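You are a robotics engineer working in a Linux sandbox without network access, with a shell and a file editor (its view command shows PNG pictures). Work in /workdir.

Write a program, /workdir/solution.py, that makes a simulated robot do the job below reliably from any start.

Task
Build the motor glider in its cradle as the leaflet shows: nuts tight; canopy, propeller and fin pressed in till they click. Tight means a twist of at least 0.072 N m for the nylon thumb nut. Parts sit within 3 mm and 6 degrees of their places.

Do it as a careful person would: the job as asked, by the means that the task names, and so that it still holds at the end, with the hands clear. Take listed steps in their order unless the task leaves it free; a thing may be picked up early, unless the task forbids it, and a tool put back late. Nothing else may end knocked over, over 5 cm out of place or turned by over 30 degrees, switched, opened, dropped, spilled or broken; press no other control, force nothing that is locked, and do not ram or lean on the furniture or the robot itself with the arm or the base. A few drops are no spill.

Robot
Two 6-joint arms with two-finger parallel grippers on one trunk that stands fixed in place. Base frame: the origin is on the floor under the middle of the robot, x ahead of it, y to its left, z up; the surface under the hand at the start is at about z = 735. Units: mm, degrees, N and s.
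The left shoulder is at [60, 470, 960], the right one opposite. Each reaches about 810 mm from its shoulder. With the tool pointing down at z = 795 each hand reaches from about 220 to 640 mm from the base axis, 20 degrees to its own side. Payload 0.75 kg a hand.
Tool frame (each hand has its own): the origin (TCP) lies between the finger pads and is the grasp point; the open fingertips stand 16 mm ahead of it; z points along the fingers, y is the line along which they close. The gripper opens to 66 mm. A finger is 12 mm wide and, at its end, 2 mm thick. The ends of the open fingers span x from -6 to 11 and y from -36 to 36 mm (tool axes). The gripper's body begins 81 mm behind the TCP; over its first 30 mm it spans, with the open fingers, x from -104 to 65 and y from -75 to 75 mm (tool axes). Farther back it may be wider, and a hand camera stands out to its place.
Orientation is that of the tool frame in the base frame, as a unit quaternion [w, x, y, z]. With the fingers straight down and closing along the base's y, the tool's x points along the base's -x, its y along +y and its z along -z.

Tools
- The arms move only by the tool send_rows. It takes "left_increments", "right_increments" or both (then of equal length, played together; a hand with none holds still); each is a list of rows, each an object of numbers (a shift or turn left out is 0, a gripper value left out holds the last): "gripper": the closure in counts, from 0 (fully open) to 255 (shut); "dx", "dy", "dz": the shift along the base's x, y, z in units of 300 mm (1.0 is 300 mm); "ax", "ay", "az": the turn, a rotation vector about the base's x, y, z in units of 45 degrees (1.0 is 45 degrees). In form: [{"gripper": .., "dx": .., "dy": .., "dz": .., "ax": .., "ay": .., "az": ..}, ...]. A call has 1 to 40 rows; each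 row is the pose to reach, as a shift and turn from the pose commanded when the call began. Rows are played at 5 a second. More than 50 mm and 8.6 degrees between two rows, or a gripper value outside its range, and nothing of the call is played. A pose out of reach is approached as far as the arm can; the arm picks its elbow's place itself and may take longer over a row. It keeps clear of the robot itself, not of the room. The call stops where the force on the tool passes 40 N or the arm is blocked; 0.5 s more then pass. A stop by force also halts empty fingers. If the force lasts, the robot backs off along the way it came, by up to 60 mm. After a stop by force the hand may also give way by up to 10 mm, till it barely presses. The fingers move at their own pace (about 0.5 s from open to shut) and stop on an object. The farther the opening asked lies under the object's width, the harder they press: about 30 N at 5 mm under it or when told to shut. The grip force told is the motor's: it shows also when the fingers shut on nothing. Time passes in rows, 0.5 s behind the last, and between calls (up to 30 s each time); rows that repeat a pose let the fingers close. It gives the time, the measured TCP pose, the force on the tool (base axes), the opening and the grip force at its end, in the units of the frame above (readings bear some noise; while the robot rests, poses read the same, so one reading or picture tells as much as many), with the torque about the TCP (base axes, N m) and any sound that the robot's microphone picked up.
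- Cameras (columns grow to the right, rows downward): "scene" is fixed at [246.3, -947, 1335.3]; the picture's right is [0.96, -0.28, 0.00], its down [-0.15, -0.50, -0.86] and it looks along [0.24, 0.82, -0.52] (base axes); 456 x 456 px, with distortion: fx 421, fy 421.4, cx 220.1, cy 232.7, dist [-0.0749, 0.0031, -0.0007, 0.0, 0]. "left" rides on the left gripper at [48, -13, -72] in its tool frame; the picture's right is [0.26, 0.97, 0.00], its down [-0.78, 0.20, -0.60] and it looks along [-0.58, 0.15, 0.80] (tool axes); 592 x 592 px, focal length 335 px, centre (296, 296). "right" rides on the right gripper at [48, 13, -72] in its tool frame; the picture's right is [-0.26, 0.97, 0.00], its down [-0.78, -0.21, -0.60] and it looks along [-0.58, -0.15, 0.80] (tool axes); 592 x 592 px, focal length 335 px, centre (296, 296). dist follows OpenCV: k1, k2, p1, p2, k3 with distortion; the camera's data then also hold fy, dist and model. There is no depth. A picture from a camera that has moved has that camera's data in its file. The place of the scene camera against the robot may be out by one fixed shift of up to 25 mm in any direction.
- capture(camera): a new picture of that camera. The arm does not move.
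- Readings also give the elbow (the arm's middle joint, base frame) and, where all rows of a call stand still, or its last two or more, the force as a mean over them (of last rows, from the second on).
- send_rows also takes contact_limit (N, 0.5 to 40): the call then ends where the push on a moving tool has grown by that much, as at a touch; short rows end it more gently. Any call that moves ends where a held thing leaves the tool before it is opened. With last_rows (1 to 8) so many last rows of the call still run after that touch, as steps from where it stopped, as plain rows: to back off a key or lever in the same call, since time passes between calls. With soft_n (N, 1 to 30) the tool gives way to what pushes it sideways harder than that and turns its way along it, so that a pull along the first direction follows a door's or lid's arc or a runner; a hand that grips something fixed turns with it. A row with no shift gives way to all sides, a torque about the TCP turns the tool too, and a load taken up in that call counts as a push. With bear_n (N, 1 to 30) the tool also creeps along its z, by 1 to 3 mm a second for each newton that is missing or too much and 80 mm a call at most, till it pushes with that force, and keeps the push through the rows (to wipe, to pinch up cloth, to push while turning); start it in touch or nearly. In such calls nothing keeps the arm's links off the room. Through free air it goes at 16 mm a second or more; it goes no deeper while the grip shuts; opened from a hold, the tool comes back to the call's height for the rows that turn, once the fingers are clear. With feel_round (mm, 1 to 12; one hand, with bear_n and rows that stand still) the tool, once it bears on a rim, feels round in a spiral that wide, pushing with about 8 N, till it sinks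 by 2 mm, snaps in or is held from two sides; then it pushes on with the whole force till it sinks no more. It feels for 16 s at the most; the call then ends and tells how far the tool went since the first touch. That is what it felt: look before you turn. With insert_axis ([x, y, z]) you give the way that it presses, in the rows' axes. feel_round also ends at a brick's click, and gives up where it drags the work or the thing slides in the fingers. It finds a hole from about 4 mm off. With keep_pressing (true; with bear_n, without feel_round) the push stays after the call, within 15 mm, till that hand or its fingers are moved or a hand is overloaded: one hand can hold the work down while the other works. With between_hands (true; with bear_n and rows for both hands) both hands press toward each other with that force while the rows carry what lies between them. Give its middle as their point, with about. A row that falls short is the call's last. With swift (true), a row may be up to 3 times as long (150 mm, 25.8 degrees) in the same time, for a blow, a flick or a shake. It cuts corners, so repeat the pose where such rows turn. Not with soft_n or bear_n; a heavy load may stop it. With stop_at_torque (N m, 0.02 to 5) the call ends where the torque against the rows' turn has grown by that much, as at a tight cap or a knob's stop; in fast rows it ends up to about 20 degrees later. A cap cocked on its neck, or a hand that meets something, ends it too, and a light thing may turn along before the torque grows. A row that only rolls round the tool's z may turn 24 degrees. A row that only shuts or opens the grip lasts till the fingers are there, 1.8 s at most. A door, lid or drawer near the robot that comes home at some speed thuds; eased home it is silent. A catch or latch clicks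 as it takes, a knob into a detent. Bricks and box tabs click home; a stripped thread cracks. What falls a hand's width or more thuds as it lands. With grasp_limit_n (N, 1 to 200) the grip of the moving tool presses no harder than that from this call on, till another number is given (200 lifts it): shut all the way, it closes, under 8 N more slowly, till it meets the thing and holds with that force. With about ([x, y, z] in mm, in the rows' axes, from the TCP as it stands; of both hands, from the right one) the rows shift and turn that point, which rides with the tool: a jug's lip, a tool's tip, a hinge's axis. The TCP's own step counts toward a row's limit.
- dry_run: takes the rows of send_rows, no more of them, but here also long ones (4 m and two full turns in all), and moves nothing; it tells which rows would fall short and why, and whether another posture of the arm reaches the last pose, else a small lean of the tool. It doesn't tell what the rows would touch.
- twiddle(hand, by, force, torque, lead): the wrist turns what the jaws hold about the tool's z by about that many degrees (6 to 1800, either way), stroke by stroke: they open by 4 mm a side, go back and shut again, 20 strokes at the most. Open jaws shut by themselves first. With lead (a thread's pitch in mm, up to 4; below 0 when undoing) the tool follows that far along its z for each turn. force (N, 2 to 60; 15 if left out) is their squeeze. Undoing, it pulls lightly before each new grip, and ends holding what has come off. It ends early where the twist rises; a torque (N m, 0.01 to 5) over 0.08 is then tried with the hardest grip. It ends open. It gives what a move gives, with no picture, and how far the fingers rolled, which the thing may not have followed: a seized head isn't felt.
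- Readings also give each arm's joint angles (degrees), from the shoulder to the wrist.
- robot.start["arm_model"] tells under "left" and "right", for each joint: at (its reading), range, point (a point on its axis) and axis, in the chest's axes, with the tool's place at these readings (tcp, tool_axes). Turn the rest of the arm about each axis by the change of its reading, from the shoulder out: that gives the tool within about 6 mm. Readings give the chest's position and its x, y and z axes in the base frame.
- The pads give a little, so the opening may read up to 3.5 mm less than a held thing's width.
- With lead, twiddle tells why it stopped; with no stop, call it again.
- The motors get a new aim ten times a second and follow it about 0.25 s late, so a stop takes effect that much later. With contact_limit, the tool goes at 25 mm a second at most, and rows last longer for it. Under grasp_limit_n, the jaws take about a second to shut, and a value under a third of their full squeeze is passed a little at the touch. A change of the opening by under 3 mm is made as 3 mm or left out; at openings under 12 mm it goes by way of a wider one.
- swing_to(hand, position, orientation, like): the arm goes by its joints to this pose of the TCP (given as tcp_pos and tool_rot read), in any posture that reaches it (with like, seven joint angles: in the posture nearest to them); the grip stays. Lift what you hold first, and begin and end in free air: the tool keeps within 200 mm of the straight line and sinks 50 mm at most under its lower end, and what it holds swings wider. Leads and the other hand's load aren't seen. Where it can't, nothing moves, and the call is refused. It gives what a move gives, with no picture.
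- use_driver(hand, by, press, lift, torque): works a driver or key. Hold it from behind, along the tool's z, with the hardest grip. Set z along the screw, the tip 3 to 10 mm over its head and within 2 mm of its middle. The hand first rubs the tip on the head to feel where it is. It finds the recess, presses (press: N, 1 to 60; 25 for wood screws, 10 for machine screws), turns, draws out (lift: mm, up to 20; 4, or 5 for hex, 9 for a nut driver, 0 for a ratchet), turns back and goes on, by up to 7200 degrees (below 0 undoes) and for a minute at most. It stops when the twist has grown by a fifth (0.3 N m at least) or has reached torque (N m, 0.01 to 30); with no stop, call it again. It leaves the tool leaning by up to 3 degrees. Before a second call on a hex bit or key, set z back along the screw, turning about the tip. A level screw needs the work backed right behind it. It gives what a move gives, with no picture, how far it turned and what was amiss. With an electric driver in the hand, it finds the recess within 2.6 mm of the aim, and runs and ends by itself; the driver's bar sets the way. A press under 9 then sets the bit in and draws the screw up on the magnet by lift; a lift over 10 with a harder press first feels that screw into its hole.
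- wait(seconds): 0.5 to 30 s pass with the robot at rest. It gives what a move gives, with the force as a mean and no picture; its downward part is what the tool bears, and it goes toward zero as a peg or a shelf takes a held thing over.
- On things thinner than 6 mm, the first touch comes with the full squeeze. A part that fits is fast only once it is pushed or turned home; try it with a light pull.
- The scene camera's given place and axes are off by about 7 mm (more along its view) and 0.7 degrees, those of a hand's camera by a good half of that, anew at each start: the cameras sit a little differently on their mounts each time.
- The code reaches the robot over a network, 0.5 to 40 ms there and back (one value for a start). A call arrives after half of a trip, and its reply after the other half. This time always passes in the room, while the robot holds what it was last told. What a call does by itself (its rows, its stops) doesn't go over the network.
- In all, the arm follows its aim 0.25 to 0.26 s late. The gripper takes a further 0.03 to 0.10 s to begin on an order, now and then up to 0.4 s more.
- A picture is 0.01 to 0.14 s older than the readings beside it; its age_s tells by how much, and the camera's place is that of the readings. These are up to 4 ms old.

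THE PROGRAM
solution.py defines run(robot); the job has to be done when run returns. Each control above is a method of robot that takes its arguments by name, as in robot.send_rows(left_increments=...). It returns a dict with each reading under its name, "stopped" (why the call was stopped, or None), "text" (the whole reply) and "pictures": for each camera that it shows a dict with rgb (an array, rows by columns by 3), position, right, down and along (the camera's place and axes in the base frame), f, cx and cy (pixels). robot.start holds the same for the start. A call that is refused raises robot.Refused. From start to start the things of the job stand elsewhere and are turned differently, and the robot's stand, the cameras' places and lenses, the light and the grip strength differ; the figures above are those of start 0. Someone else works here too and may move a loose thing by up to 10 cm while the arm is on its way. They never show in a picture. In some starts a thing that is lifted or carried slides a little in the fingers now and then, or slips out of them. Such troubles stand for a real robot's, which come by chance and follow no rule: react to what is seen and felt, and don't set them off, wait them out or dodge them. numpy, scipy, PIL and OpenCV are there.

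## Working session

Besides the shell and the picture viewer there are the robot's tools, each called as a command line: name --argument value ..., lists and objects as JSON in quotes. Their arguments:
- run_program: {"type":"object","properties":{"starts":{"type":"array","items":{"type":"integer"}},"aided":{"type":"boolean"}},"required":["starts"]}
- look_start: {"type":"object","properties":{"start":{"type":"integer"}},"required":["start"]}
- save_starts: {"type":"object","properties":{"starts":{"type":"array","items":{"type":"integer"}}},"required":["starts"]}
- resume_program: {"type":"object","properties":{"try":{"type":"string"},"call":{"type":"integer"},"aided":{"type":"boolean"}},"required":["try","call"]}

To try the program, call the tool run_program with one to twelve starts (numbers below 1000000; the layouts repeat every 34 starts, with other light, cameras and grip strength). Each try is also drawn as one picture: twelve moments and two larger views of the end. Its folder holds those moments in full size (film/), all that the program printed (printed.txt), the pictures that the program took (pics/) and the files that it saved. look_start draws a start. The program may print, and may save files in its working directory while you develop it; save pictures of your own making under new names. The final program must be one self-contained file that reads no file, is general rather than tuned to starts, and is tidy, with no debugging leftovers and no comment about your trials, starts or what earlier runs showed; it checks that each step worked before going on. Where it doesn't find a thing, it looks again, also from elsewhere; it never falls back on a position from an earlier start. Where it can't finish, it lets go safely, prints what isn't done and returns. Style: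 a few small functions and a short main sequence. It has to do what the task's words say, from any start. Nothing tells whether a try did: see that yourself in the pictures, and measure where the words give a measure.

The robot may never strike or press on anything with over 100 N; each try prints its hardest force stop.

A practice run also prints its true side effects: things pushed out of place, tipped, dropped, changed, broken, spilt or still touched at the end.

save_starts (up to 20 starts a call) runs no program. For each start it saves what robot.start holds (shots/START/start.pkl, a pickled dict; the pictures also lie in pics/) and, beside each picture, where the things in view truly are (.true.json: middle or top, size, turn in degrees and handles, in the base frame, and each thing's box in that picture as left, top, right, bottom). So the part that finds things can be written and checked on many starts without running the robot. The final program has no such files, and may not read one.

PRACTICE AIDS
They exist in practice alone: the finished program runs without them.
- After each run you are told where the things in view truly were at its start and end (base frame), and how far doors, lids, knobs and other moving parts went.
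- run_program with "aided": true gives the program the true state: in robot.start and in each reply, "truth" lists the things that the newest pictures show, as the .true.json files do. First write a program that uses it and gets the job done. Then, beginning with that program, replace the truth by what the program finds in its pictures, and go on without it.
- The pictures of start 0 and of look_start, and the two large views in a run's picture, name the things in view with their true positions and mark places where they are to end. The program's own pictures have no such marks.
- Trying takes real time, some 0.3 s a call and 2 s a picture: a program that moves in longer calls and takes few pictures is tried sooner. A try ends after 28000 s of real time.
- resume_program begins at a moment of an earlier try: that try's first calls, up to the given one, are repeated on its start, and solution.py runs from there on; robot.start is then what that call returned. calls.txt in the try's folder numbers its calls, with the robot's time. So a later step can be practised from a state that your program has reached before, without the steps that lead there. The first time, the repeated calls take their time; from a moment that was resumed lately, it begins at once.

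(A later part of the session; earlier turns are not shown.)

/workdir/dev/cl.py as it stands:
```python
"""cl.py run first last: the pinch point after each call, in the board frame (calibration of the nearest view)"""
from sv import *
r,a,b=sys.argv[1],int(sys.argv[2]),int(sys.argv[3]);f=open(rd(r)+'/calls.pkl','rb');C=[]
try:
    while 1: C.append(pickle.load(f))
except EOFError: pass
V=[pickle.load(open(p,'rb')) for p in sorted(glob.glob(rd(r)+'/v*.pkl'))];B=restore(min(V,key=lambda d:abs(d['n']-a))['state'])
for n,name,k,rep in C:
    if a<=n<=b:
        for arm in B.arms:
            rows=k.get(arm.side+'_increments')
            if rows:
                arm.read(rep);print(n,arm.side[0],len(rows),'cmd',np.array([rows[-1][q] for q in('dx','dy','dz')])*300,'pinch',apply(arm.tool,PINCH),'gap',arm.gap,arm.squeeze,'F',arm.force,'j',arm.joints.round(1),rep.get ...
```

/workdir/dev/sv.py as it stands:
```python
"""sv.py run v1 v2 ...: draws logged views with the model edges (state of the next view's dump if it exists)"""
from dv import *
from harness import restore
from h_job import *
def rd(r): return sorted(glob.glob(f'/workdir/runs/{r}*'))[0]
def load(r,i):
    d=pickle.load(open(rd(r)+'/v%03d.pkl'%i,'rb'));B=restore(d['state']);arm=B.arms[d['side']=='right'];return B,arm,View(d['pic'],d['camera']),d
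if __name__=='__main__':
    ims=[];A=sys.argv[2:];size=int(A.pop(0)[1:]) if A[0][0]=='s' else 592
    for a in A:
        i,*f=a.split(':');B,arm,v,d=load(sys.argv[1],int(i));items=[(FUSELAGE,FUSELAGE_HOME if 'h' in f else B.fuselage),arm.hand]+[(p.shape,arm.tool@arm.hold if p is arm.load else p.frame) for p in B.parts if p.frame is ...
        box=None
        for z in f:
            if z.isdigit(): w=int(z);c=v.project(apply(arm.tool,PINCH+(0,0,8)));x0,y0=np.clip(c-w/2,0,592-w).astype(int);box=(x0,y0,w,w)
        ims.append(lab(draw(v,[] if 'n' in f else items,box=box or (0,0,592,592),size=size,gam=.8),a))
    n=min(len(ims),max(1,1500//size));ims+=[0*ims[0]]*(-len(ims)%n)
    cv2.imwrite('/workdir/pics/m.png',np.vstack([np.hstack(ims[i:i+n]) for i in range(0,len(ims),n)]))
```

View /workdir/runs/041_start22/film.png

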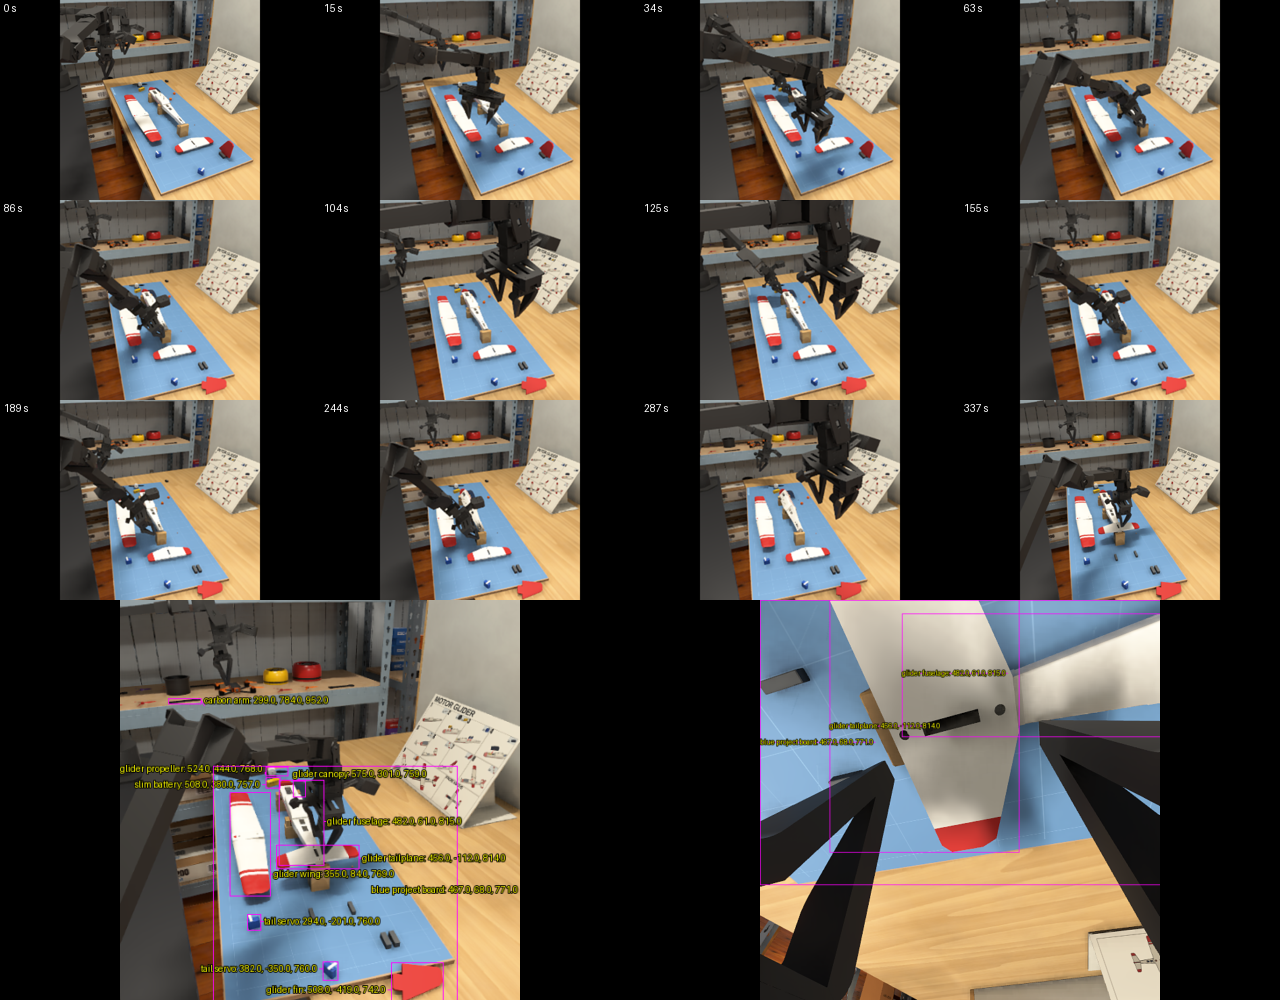

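```bash
cd /workdir; for k in 9 16 28 5 20 19; do echo == $k; W=150 dev/lg 041_start$k 200 | sed -n '/CHECKPOINT found/,$p' | grep -v -E "rehearsed|CHECK" | head -48; done
```

```text
== 9
113 v35 PLAN nut left 62 True 23.20 20.00 [-130. 330. 0.]
116 v36 measure nut 38 40 [ 1.33 -0.96 0.01 0.01 0.01 0.31]
120 v37 measure nut 52 55 [ 0.11 0.12 -0.01 0. 0.02 -0.87]
121 v37 arrived [-0.64 -0.35 0.24 -0.46 0.18 -0.24] [-2.9 2.2 0.3]
123 v37 gripped 14.30 29.90 15.50 [0.19 0.56 1.08] [-4. 3.3 2.3]
124 v38 load nut [(40, 41)] [0. 0. 0. 0. 0. 0.]
127 v39 load nut [(37, 41), (40, 42)] [-0.21 0. 0.01 -0. -0.22 -0. ]
134 v39 PLAN wing left 11 True 25.00 25.00 [15. 28. 80.]
136 v40 measure wing 243 243 [ 1.56 0.36 0.02 -0.12 -0.01 0.61]
139 v41 measure wing 208 208 [ 0.04 -0.06 0.01 0.04 -0.11 0.02]
140 v41 arrived [-0.3 0.07 4.95 -0.1 -0.03 -0.24] [-0.6 3.2 2.3]
141 v41 arrived [ 0.57 0.22 4.58 0.01 -0.01 -0.2 ] [0. 2.8 1.6]
142 v41 arrived [ 0.36 -0.29 5.29 -0.15 -0.31 -0. ] [-0.6 4.1 2.2]
143 v41 arrived [-0.25 -1.17 5. 0.03 0.08 0.18] [-0.1 3.6 4.6]
144 v41 arrived [ 0.21 0.55 4.37 0.09 0.1 -0.07] [-0.3 3.4 2.7]
146 v41 gripped 0.00 23.00 32 [-0.17 -0.85 4.58] [0.3 1.6 1.5]
146 v41 TROUBLE the wing was missed
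== 16
135 v34 PLAN nut right 58 True 10.00 10.00 [ -55. -390. 0.]
137 v35 measure nut 25 34 [ 0.52 -0.39 0. -0.01 -0. 0.09]
140 v35 look r no grid
140 v36 measure nut 40 58 [-0.08 0.16 0.01 0.01 0. 0.89]
141 v36 arrived [-0.16 0.38 0.38 -0.19 -0.32 -0.09] [-1.8 -0.4 0.3]
143 v36 gripped 14.80 27.00 15.50 [-0.36 -0.11 -0.61] [-3.2 -1.1 2.3]
144 v37 load nut [(9, 33), (9, 31)] [-0.35 0.2 -0.01 0.05 0.01 -0.05]
147 v38 load nut [(44, 46)] [-0.24 -0. 0.33 0.01 -0.4 -0. ]
154 v38 PLAN wing left 11 True 25.00 25.00 [15. 28. 80.]
157 v39 measure wing 253 253 [ 2.22 0.42 -0.02 -0.08 -0.09 0.78]
162 v40 measure wing 217 217 [-0.08 -0.1 -0.08 -0.01 0. -0. ]
163 v40 arrived [ 0.84 5.49 16.02 -0.01 0.07 0.08] [-0.5 2.6 0.5]
164 v40 arrived [ 1.06 5.71 16.58 -0.16 -0.19 -0.18] [-1. 2.6 0.6]
165 v40 arrived [ 1.69 4.81 16.17 0.3 -0.24 -0.11] [-0.2 2.7 1.5]
166 v40 arrived [-0. 5.04 15.84 -0.08 -0.04 -0.04] [-0.8 2.5 0.6]
167 v40 arrived [ 1.98 3.64 15.11 -0.23 0.15 -0.08] [-0.5 2.7 1. ]
169 v40 gripped 0.00 21.70 32 [ 3.4 -1.81 15.04] [-0.2 2.1 0.9]
169 v40 TROUBLE the wing was missed
== 28
103 v29 PLAN canopy left 21 True 5.00 5.00 [ 15. 123.3 64. ]
105 v30 measure canopy 107 163 [-1.34 1.35 -0.11 -0.05 0. 0.21]
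108 v31 measure canopy 131 189 [ 0.1 0.01 -0.04 -0.06 0.11 0.36]
109 v31 arrived [-0.47 -0.26 0.64 0.18 -0.11 -0.25] [-1.3 1. 1.1]
111 v31 gripped 41.60 33.00 42 [0.01 0.55 0.12] [-2.7 2.2 1.6]
112 v32 load canopy [(125, 215), (99, 207)] [-0.05 0.23 0.25 0.57 0.38 -0.04]
116 v33 load canopy [(155, 213), (151, 213)] [-1.24 -0.21 -0.83 0.02 -0.09 0.09]
116 v33 glider 7 73 [ 0.35 -0.09 0.02 0. -0.13 -0.01]
116 v33 offset 52.65 [-30.2 3.22 0. ] [ 2.9 -0.12 0.16]
119 v34 load canopy [(167, 212)] [ 0.03 -0.13 -0.39 0.13 0.3 0.05]
119 v34 glider 0 10 [0. 0. 0. 0. 0. 0.]
119 v34 offset 22.82 [0.13 1.8 0. ] [-0.58 0.08 0.02]
120 v34 peck 1.62 [ 1.73 -1.17 0. ] [-0.5 0.7 1.8]
121 v35 load canopy [(176, 212)] [-0.02 -0.04 0.03 0.05 0.04 0.04]
121 v35 glider 22 34 [ 0.46 0.71 2.5 0.25 -0.19 -0.04]
121 v35 offset 8.19 [ 1.2 -2.17 0. ] [-0.51 0.02 0.2 ]
122 v35 push 3.00 4.76 [ 3.49 -1.19 0. ] [ 3.2 -0.5 8. ]
123 v35 push 5.50 3.68 [ 3.46 -1.1 0. ] [ 2.9 -2.1 12.6]
124 v35 push 8.00 3.58 [ 3.12 -0.74 0. ] [ 3.1 -2. 12.1]
125 v35 push 10.50 3.68 [ 3.04 -0.15 0. ] [ 2.4 0.4 13.4]
126 v35 push 13.00 3.46 [3.04 0.39 0. ] [ 2.1 -0.9 15.2]
127 v35 push 15.50 2.96 [3.11 0.6 0. ] [ 4.3 -3. 20.8]
128 v35 push 18.00 2.66 [2.94 1.09 0. ] [ 2.6 0.1 19.5]
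129 v35 push 20.50 1.96 [2.64 1.13 0. ] [ 5.5 -2.7 19.3]
130 v35 push 23.00 0.42 [2.94 1.44 0. ] [ 3.7 -0.5 22.3]
131 v35 push 25.50 -0.87 [3.2 1.83 0. ] [ 7.4 -4.7 24.4]
132 v35 push 28.00 -1.17 [2.99 2.12 0. ] [ 4.5 -3. 30.5]
133 v35 push 30.50 -1.17 [2.69 1.85 0. ] [ 6.9 -6.3 25.8]
134 v35 push 33.00 -2.48 [3.16 1.97 0. ] [ 8.7 -5.4 25.6]
135 v35 TROUBLE the canopy does not click
== 5
132 v39 PLAN canopy left 23 True 0.00 0.00 [ 15. 123.3 64. ]
134 v40 measure canopy 117 155 [ 2.08 -0.58 0.06 0.01 0.02 -0.15]
137 v41 measure canopy 148 185 [ 0.08 -0.09 0.03 -0.06 -0.02 -0.34]
138 v41 arrived [-2.64 1.11 -1.52 0.24 0.58 0.07] [-1.6 0.5 1.2]
139 v41 arrived [-0.09 0.04 -0.09 0.1 -0.07 -0.26] [-1.9 0.9 1.3]
141 v41 gripped 41.80 33.40 42 [-0.75 0.71 -1.13] [-1.5 1.2 0.5]
142 v42 load canopy [(137, 214), (121, 212)] [-0.09 0.04 0.25 2.16 -0.15 -0.22]
146 v43 load canopy [(149, 214), (150, 215)] [-0.01 -0.04 -0.27 -0.22 0.07 -0.17]
146 v43 glider 59 90 [-1.05 -0.25 -0.06 -0.01 0.41 0.28]
146 v43 offset 42.05 [-31.63 2.79 0. ] [ 0.64 0.2 -0.02]
149 v44 load canopy [(159, 214), (145, 214)] [ 0.04 -0.06 -0.43 -0.11 0.38 -0.08]
149 v44 glider 0 0 [ 0. -0.27 0. 0. 0. 0. ]
149 v44 offset 24.51 [0.38 0.9 0. ] [-0.58 0.19 0.19]
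150 v44 peck 0.97 [ 0.42 -0.33 0. ] [1.3 0.2 2.9]
151 v45 load canopy [(180, 213)] [ 0.18 0. 0.47 0.11 1.28 -0.06]
151 v45 glider 23 89 [ 0.31 0.29 3.13 0.27 -0.1 -0.01]
151 v45 offset 9.71 [ 0.75 -0.52 0. ] [-1.47 -0.1 -0.09]
152 v45 push 3.00 7.32 [ 2.79 -0.15 0. ] [-0.2 0.7 11.8]
153 v45 push 5.50 4.65 [4.42 0.61 0. ] [ 3.6 -1.4 12.8]
154 v45 push 8.00 3.56 [4.71 0.68 0. ] [ 3.7 -0.1 11.6]
155 v45 push 10.50 2.56 [4.87 0.6 0. ] [ 5.3 -1.9 14.3]
156 v45 push 13.00 1.36 [4.91 0.61 0. ] [ 2.1 0.3 16.6]
157 v45 push 15.50 0.76 [4.79 0.99 0. ] [ 5.7 -2.7 18.1]
158 v45 push 18.00 -0.94 [5.36 1.08 0. ] [ 8. -2.4 17.9]
159 v45 push 20.50 -2.32 [5.68 1.75 0. ] [ 8.5 -4.3 17.7]
160 v45 push 23.00 -3.93 [4.26 1.68 0. ] [ 5. -2.8 20.2]
161 v45 push 25.50 -4.63 [4.32 1.89 0. ] [ 7.4 -2.5 24.2]
162 v45 push 28.00 -5.43 [4.21 1.58 0. ] [ 6.7 -2.5 22.3]
163 v45 push 30.50 -6.62 [4.45 1.71 0. ] [10.4 -5.2 28.8]
164 v45 push 33.00 -7.72 [4.54 1.72 0. ] [10.9 -5.5 27.4]
165 v45 TROUBLE the canopy does not click
== 20
30 v15 board [([455.17, -75.31, 747.34]), ([460.08, -66.79, 747.34])] [(-0.48162080271932867), (0.24858498043849114)]
37 v16 arrived [ 2.77 -3.9 12.34 -0.94 -0.99 0.47] [-3.9 3.6 9.1]
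38 v16 arrived [ -2.02 4.05 -10.23 0.45 0.62 -0.08] [-0.6 1.5 1. ]
39 v16 arrived [-0.7 -0.78 -1.37 0.41 0.08 -0.03] [-0.7 0.8 0.3]
40 v16 post 19.80 20 [-1.61 -4.37 -0.93 0.16 -0.06 -0.36]
46 v17 arrived [ 7.78 3.4 21.07 1.06 -2.37 -0.27] [-11.6 -8.3 25.2]
47 v17 arrived [ -9.76 -3.61 -19.68 -1.13 2.34 0.14] [-1.5 -0.8 0.3]
48 v17 arrived [ 1.06 0.61 -1.24 0.14 0.15 -0.01] [-0.6 -0.8 2. ]
49 v17 post 34.70 31 [ 1.06 1.44 -1.43 0.21 0.15 0.13]
50 v17 stroke [-79.69 341.39 281.44 -2.43 26.91 -7.06] [-1.5 -0.1 -1.8]
52 v17 stroke [-38.5 -2.21 0.13 0.42 -0.4 -1.15] [6.6 3.1 1.4]
56 v17 look l no grid
60 v19 look r no grid
62 v21 board [([427.1 , -76.39, 747.44]), ([432.53, -68.73, 747.94])] [(-3.2109917530622503), (-2.6327528319995546)]
67 v22 arrived [ 0.16 -1.19 1.76 0.18 -0.16 -0.03] [ 0.1 -0.2 1.5]
68 v22 arrived [ 0.21 0.78 -0.51 -0.01 0.07 0.17] [-0.7 1.2 0.7]
69 v22 post 19.80 20 [-1.1 -4.3 -0.26 -0.29 -0.18 -0.4 ]
75 v23 arrived [ 7.47 2.7 19.85 1.66 -1.98 -1.06] [-10.9 -7.9 28. ]
76 v23 arrived [ -8.7 -5.76 -19.6 -1.58 2.39 0.37] [-1.2 -0.7 1. ]
77 v23 arrived [ 0.72 1.76 -0.94 0.06 -0.05 0.32] [-0.9 -0.7 1.4]
78 v23 post 34.70 31 [ 1.05 1.1 -1.36 0.11 -0.18 0.09]
79 v23 stroke [-49.07 343.59 277.79 -2.12 27.22 -4.09] [-2.2 -0.8 -1.2]
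81 v23 stroke [-10.24 0.05 0.21 0.28 -0.38 -0.42] [ 9.1 3.4 -2.7]
85 v23 look l no grid
89 v25 look r no grid
91 v26 look r no grid
93 v28 board [([419.81, -74.58, 747.59]), ([423.09, -66.57, 748.35])] [(-3.9192052079566335), (-3.1363317493065925)]
93 v28 board [([419.81, -74.58, 747.59]), ([423.09, -66.57, 748.35])] [(-3.9192052079566335), (-3.1363317493065925)]
98 v29 arrived [ 0.11 0.15 -0. 0.01 -0.12 0.09] [-0.5 1.6 1.6]
99 v29 post 19.80 20 [-1.06 -3.73 0.43 -0.21 -0.27 -0.34]
105 v30 arrived [ 7.24 2.06 19.55 1.19 -2.21 -0.66] [-13.6 -7.7 28.5]
106 v30 arrived [ -9.37 -4.84 -19.06 -1.48 2.51 0.48] [-1.2 -0.9 1.2]
107 v30 arrived [10.22 4.4 19.96 1.64 -2.75 -0.64] [-13.5 -9.3 27.8]
108 v30 arrived [ -9.51 -4.13 -19.14 -1.79 2.63 0.75] [-1.7 -0.3 0.8]
109 v30 arrived [ 0.54 1.35 -2.28 0.07 -0.02 -0.09] [-0.7 -1.6 0.5]
110 v30 post 34.70 31 [ 0.64 1.25 -2.59 0.07 -0.02 -0.09]
111 v30 stroke [-73.77 337.41 277.04 -2.54 26.97 -3.49] [-2.1 -0.9 -0.9]
113 v30 stroke [-36.61 -1.27 0.52 0.5 -0.16 -1.22] [ 8.1 3.4 -0.6]
117 v30 look l no grid
121 v33 board [([392.91, -73.02, 747.8 ]), ([396.86, -65.87, 748.13])] [(-6.6980188170055355), (-5.8423643377496655)]
128 v34 arrived [-0.06 -2.85 4.34 -0.35 -0.24 -0.06] [-0.1 0.3 1.2]
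129 v34 arrived [ 0.86 1.98 -1.91 0.27 0.25 0.16] [0.7 1.8 1.7]
130 v34 arrived [-0.39 0.94 0.12 -0.05 0.12 0.07] [-1.2 1.1 0.6]
131 v34 post 19.80 20 [-1.66 -4.02 -0.65 -0.22 -0.03 -0.48]
137 v35 arrived [-0.43 -2.06 0.23 -0.16 0.19 -0.08] [-0.4 0.7 1.2]
138 v35 arrived [ 0.43 1.29 1.05 0.31 -0.13 -0.06] [-0.2 -0.6 1.3]
139 v35 post 34.70 31 [ 0.45 1.03 0.23 0.33 -0.23 -0.18]
140 v35 stroke [-42.82 336.79 278.64 -3.04 26.62 -0.56] [-1.6 0.2 -0.9]
== 19
124 v34 PLAN battery left 21 True 5.00 5.00 [ 15. 136. 54.]
126 v35 measure battery 73 73 [-1.91 -1.17 0.02 0. 0.01 0.56]
129 v36 measure battery 84 96 [ 0.08 -0.07 0.01 0.02 -0. 0.18]
130 v36 arrived [-0.71 -0.85 -0.68 -0.08 0.25 -0.22] [-1.3 0.4 0.3]
132 v36 gripped 14.80 33.30 16 [ 0.34 0.74 -0.87] [-1.1 1.5 0.8]
133 v37 load battery [(71, 71)] [0.09 0. 0.25 0.33 0.26 0.22]
137 v38 load battery [(69, 71)] [-0.05 0.01 0.05 -0.03 0.12 0. ]
137 v38 glider 7 156 [-0.18 2.45 0.02 0. 0.03 0.02]
137 v38 offset 41.28 [0.31 0.93 0. ] [ 0.28 -0.15 0.06]
142 v39 load battery [(69, 71)] [ 0.03 -0. 0.01 -0.08 -0.19 -0.08]
142 v39 glider 74 197 [-1.01 0.1 -0.01 0. 0.08 0.03]
142 v39 offset 16.79 [-1.49 -0.04 0. ] [0.4 0.26 0.46]
143 v39 peck 0.00 [-2.11 1.31 0. ] [-4.4 3.4 7.4]
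144 v40 load battery [(37, 41), (35, 40)] [-0.12 0.11 0.03 0.02 0.61 -0.01]
144 v40 glider 69 220 [ 0.07 0.97 -0.71 0.04 -0.04 0.02]
144 v40 offset 3.22 [-2.51 1.21 0. ] [-0.3 0.51 -0.24]
145 v40 push 2 1.13 [-1.3 0.63 0. ] [-7.9 5.2 11.6]
149 v41 glider 135 273 [ 1.94 -0.55 -0.8 0.01 -0.62 0.3 ]
149 v41 seated battery [(1, 51), (5, 53)] [-1.8 1.75 2.03 0.73 -0.45 -0.57]
149 v41 TROUBLE the battery is not in its seat
```

```bash
cd /workdir/dev; python cl.py 041_start9 135 146;python cl.py 041_start16 158 165;  python sv.py 041_start9 s500 40 41 41:n; cp ../pics/m.png ../pics/m1.png;  python sv.py 041_start5 s500 43 44 45;  cp ../pics/m.png ../pics/m2.png; python sv.py 041_start29 s500 30:300 31:300 32:300 31:n:300 32:n:300 33:n:300; python -c "
import cv2,numpy as np
cv2.imwrite('/workdir/pics/m1.png',np.vstack([cv2.imread('/workdir/pics/m%s.png'%k) for k in '12']))"
```

```text
135 l 18 cmd [ -82.9  -312.08   27.89] pinch [-162.59    0.61   59.33] gap 54.3 0.0 F [-0.7  3.3  0.9] j [-69.9  37.4  83.8  22.6  46.8  99.5]  
137 l 11 cmd [ 10.83  -2.33 -29.27] pinch [-147.74    2.27   31.41] gap 54.3 0.0 F [-1.4  2.4  1.6] j [-68.9  41.3  83.   25.9  43.7  95.8]  
138 l 12 cmd [-3.7  -1.89 -1.05] pinch [-150.92   -0.37   30.67] gap 54.3 0.0 F [-0.1  2.3  0.3] j [-69.4  41.5  82.8  26.   43.9  95.3]  
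140 l 11 cmd [ -0.3   -0.06 -12.65] pinch [-151.47   -0.31   23.  ] gap 54.3 0.1 F [-0.6  3.2  2.3] j [-69.5  42.3  83.2  26.7  42.8  94.5]  
141 l 12 cmd [ 0.28 -0.2  -4.95] pinch [-150.59   -0.16   22.62] gap 54.3 0.1 F [0.  2.8 1.6] j [-69.4  42.4  83.   26.7  42.9  94.6]  
142 l 12 cmd [-0.61 -0.21 -4.57] pinch [-150.8    -0.67   23.34] gap 54.3 0.1 F [-0.6  4.1  2.2] j [-69.5  42.3  83.1  27.1  42.9  93.9]  
143 l 12 cmd [-0.28  0.26 -5.24] pinch [-151.41   -1.55   23.05] gap 54.3 0.2 F [-0.1  3.6  4.6] j [-69.6  42.6  82.4  26.4  43.5  94.4]  
144 l 12 cmd [ 0.36  1.15 -5.02] pinch [-150.95    0.17   22.41] gap 54.3 0.0 F [-0.3  3.4  2.7] j [-69.4  42.4  82.9  26.5  43.1  94.6]  
145 l 1 cmd [0. 0. 0.] pinch [-150.29   -0.58   22.66] gap 0.0 23.3 F [0.8 2.9 2.4] j [-69.4  42.4  83.   26.9  42.8  94.3]  
146 l 2 cmd [0. 0. 0.] pinch [-150.29   -0.58   22.66] gap 0.0 23.0 F [0.3 1.6 1.5] j [-69.4  42.4  83.   26.9  42.8  94.3]  
158 l 12 cmd [ 13.24  -3.1  -31.68] pinch [-148.87    3.54   34.07] gap 54.0 0.0 F [-0.5  2.2  1. ] j [-70.9  41.4  84.4  35.   49.6  98.2]  
159 l 12 cmd [-2.2  -3.24 -3.85] pinch [-150.66   -0.04   34.91] gap 54.0 0.1 F [-0.5  3.2  1.5] j [-71.3  41.6  83.8  34.8  49.9  98.1]  
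160 l 12 cmd [ 0.16 -0.03 -4.66] pinch [-150.57    0.23   35.06] gap 54.0 0.0 F [-0.2  2.6  0.9] j [-71.2  41.4  84.1  34.8  49.6  98. ]  
161 l 12 cmd [ 0.03 -0.34 -4.81] pinch [-150.67   -0.41   35.52] gap 54.0 0.0 F [-0.5  2.6  0.5] j [-71.3  41.5  83.9  35.1  49.9  97.7]  
163 l 11 cmd [  0.28   0.52 -17.14] pinch [-149.78    5.51   34.39] gap 54.0 0.1 F [-0.5  2.6  0.5] j [-70.9  40.9  85.4  35.4  48.9  97.7]  
164 l 11 cmd [ -1.61  -5.19 -16.07] pinch [-149.56    5.73   34.95] gap 54.0 0.1 F [-1.   2.6  0.6] j [-70.9  40.6  85.8  35.8  48.5  97.5]  
165 l 11 cmd [ -1.82  -5.45 -16.58] pinch [-148.93    4.83   34.54] gap 54.0 0.1 F [-0.2  2.7  1.5] j [-71.   41.1  85.   35.8  49.3  97.7]  
```

View /workdir/pics/m1.png

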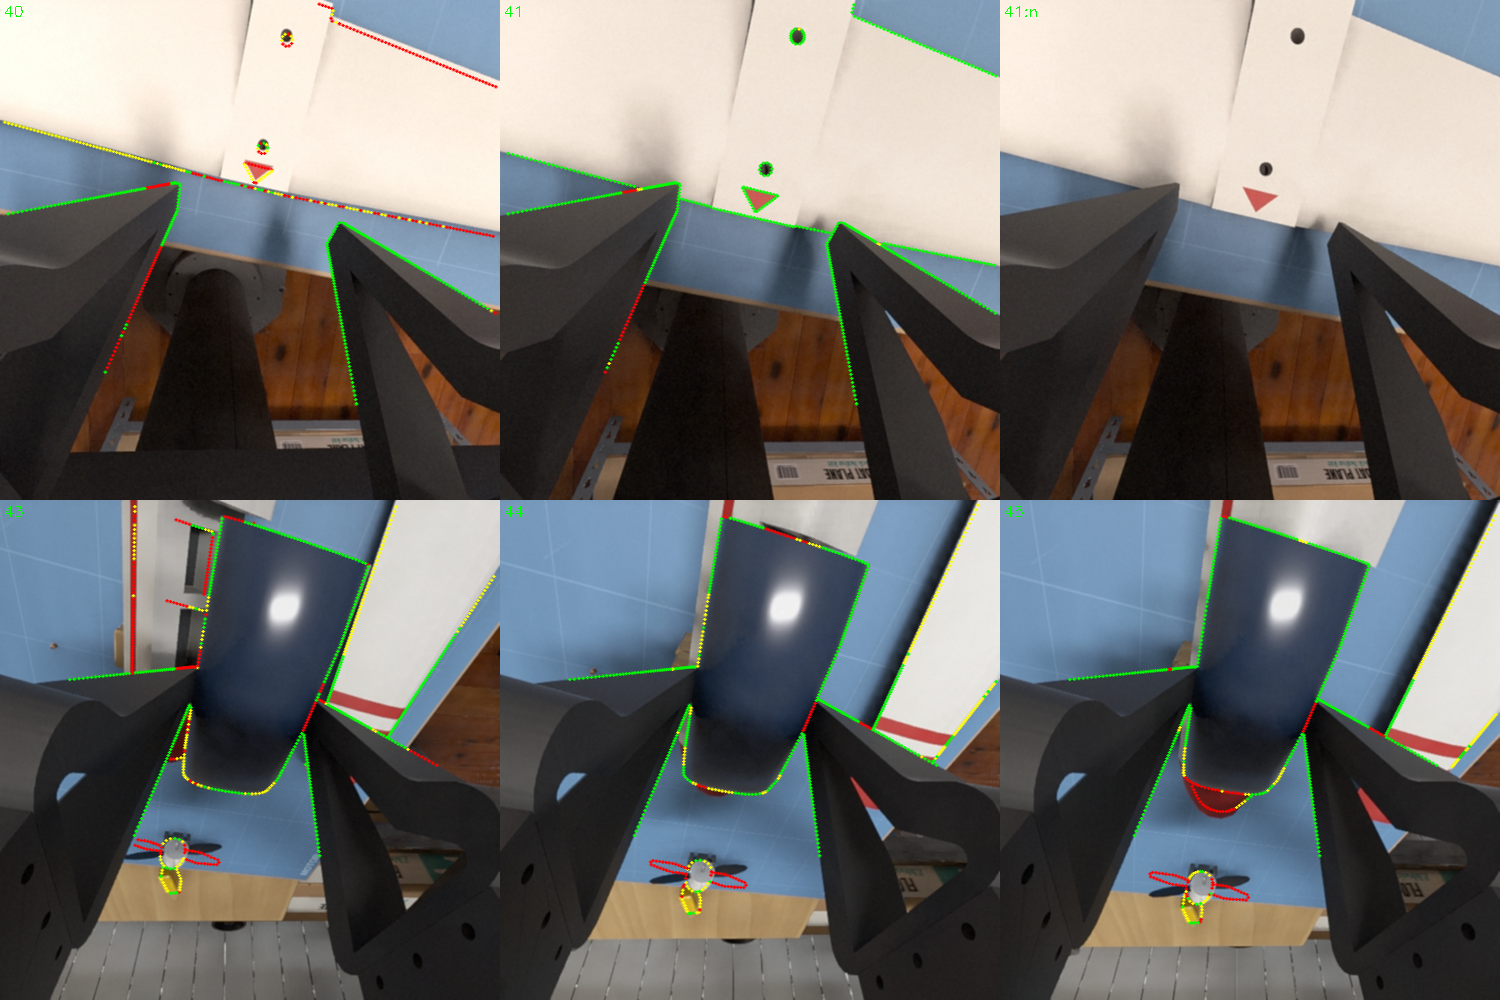

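View /workdir/pics/m.png

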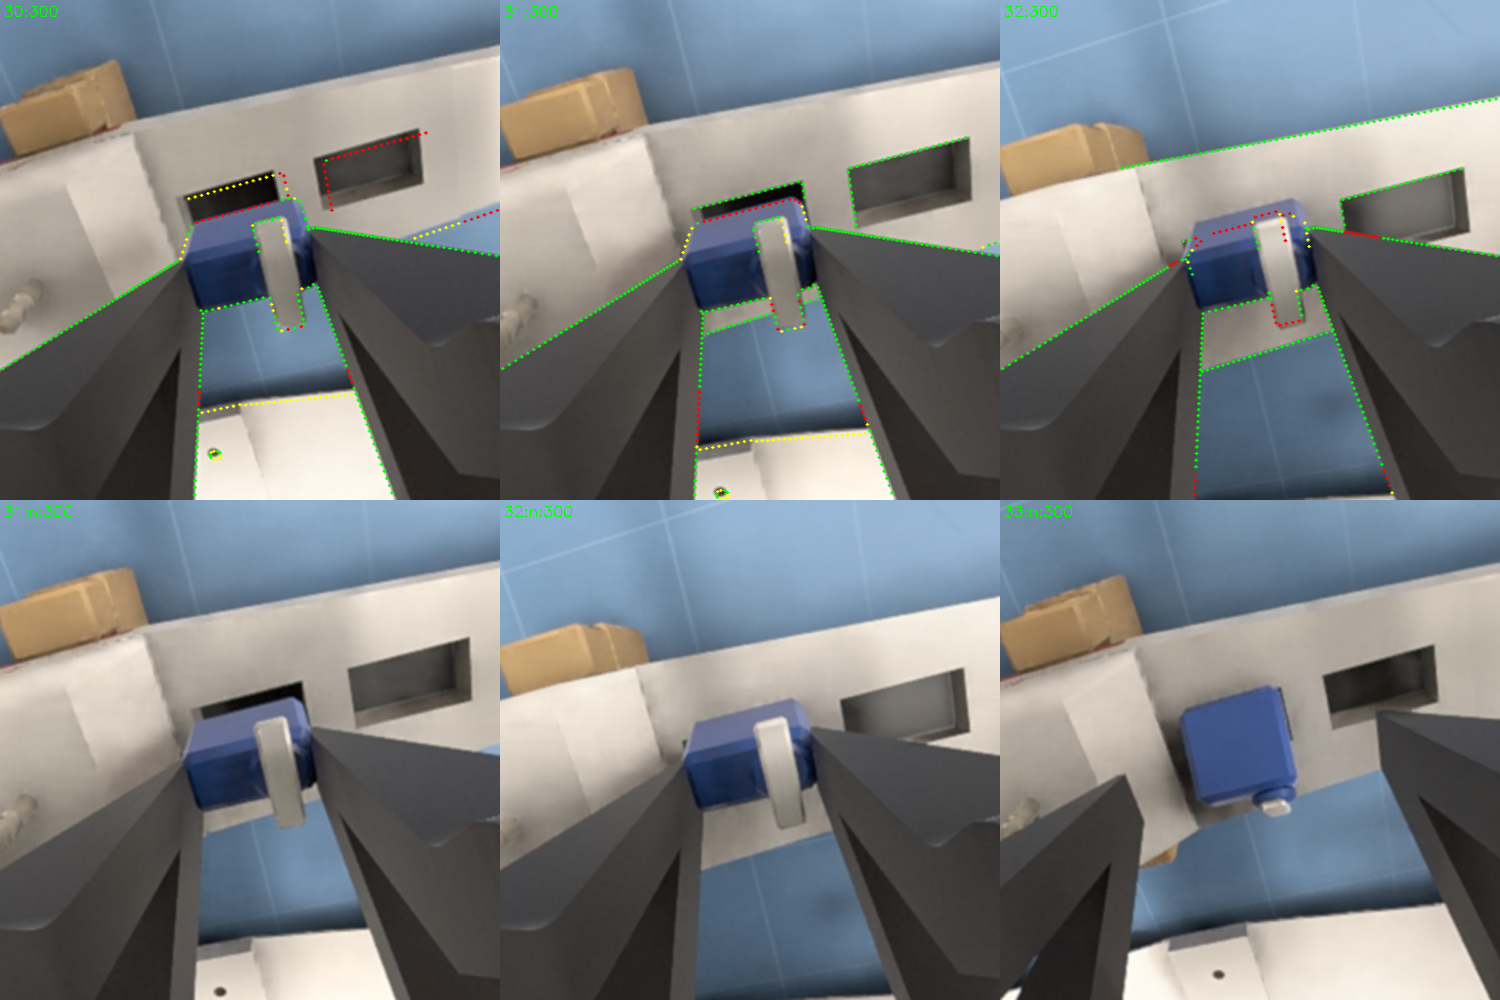

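```bash
cd /workdir; ls; wc -l src/*.py dev/*.py
```

```text
dev
pics
runs
shots
solution.py
src
src_bak1
src_bak2
src_bak3
start0
   205 src/a_geom.py
   106 src/b_model.py
   194 src/c_view.py
   253 src/d_arm.py
    76 src/e_kit.py
   168 src/f_plan.py
   132 src/g_find.py
   287 src/h_job.py
    63 src/i_main.py
    35 dev/arm0.py
    27 dev/ba.py
    42 dev/base0.py
    11 dev/c1.py
    29 dev/cal_f.py
    27 dev/cal_fus.py
    79 dev/cal_parts.py
    13 dev/cl.py
    32 dev/col.py
    70 dev/dv.py
    18 dev/em.py
    33 dev/em2.py
    23 dev/fr.py
    10 dev/fr2.py
    23 dev/ft.py
    69 dev/grid0.py
    74 dev/harness.py
    16 dev/jumps.py
    36 dev/kin.py
    23 dev/ld.py
    17 dev/m7.py
    38 dev/meas.py
    17 dev/mkviews.py
    14 dev/mont.py
    15 dev/mv.py
    24 dev/rp.py
    16 dev/sag.py
    46 dev/sim.py
    17 dev/sv.py
    15 dev/t1.py
    16 dev/t2.py
     8 dev/t3.py
    12 dev/t4.py
    21 dev/t5.py
     5 dev/t6.py
     7 dev/t7.py
     6 dev/t8.py
     4 dev/t9.py
    13 dev/t_grid.py
    14 dev/why.py
    11 dev/x1.py
    15 dev/x2.py
    21 dev/x3.py
    29 dev/x4.py
    20 dev/x5.py
    21 dev/x6.py
    13 dev/x7.py
    16 dev/x8.py
    31 dev/x9.py
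    11 dev/zoom.py
  2687 total
```

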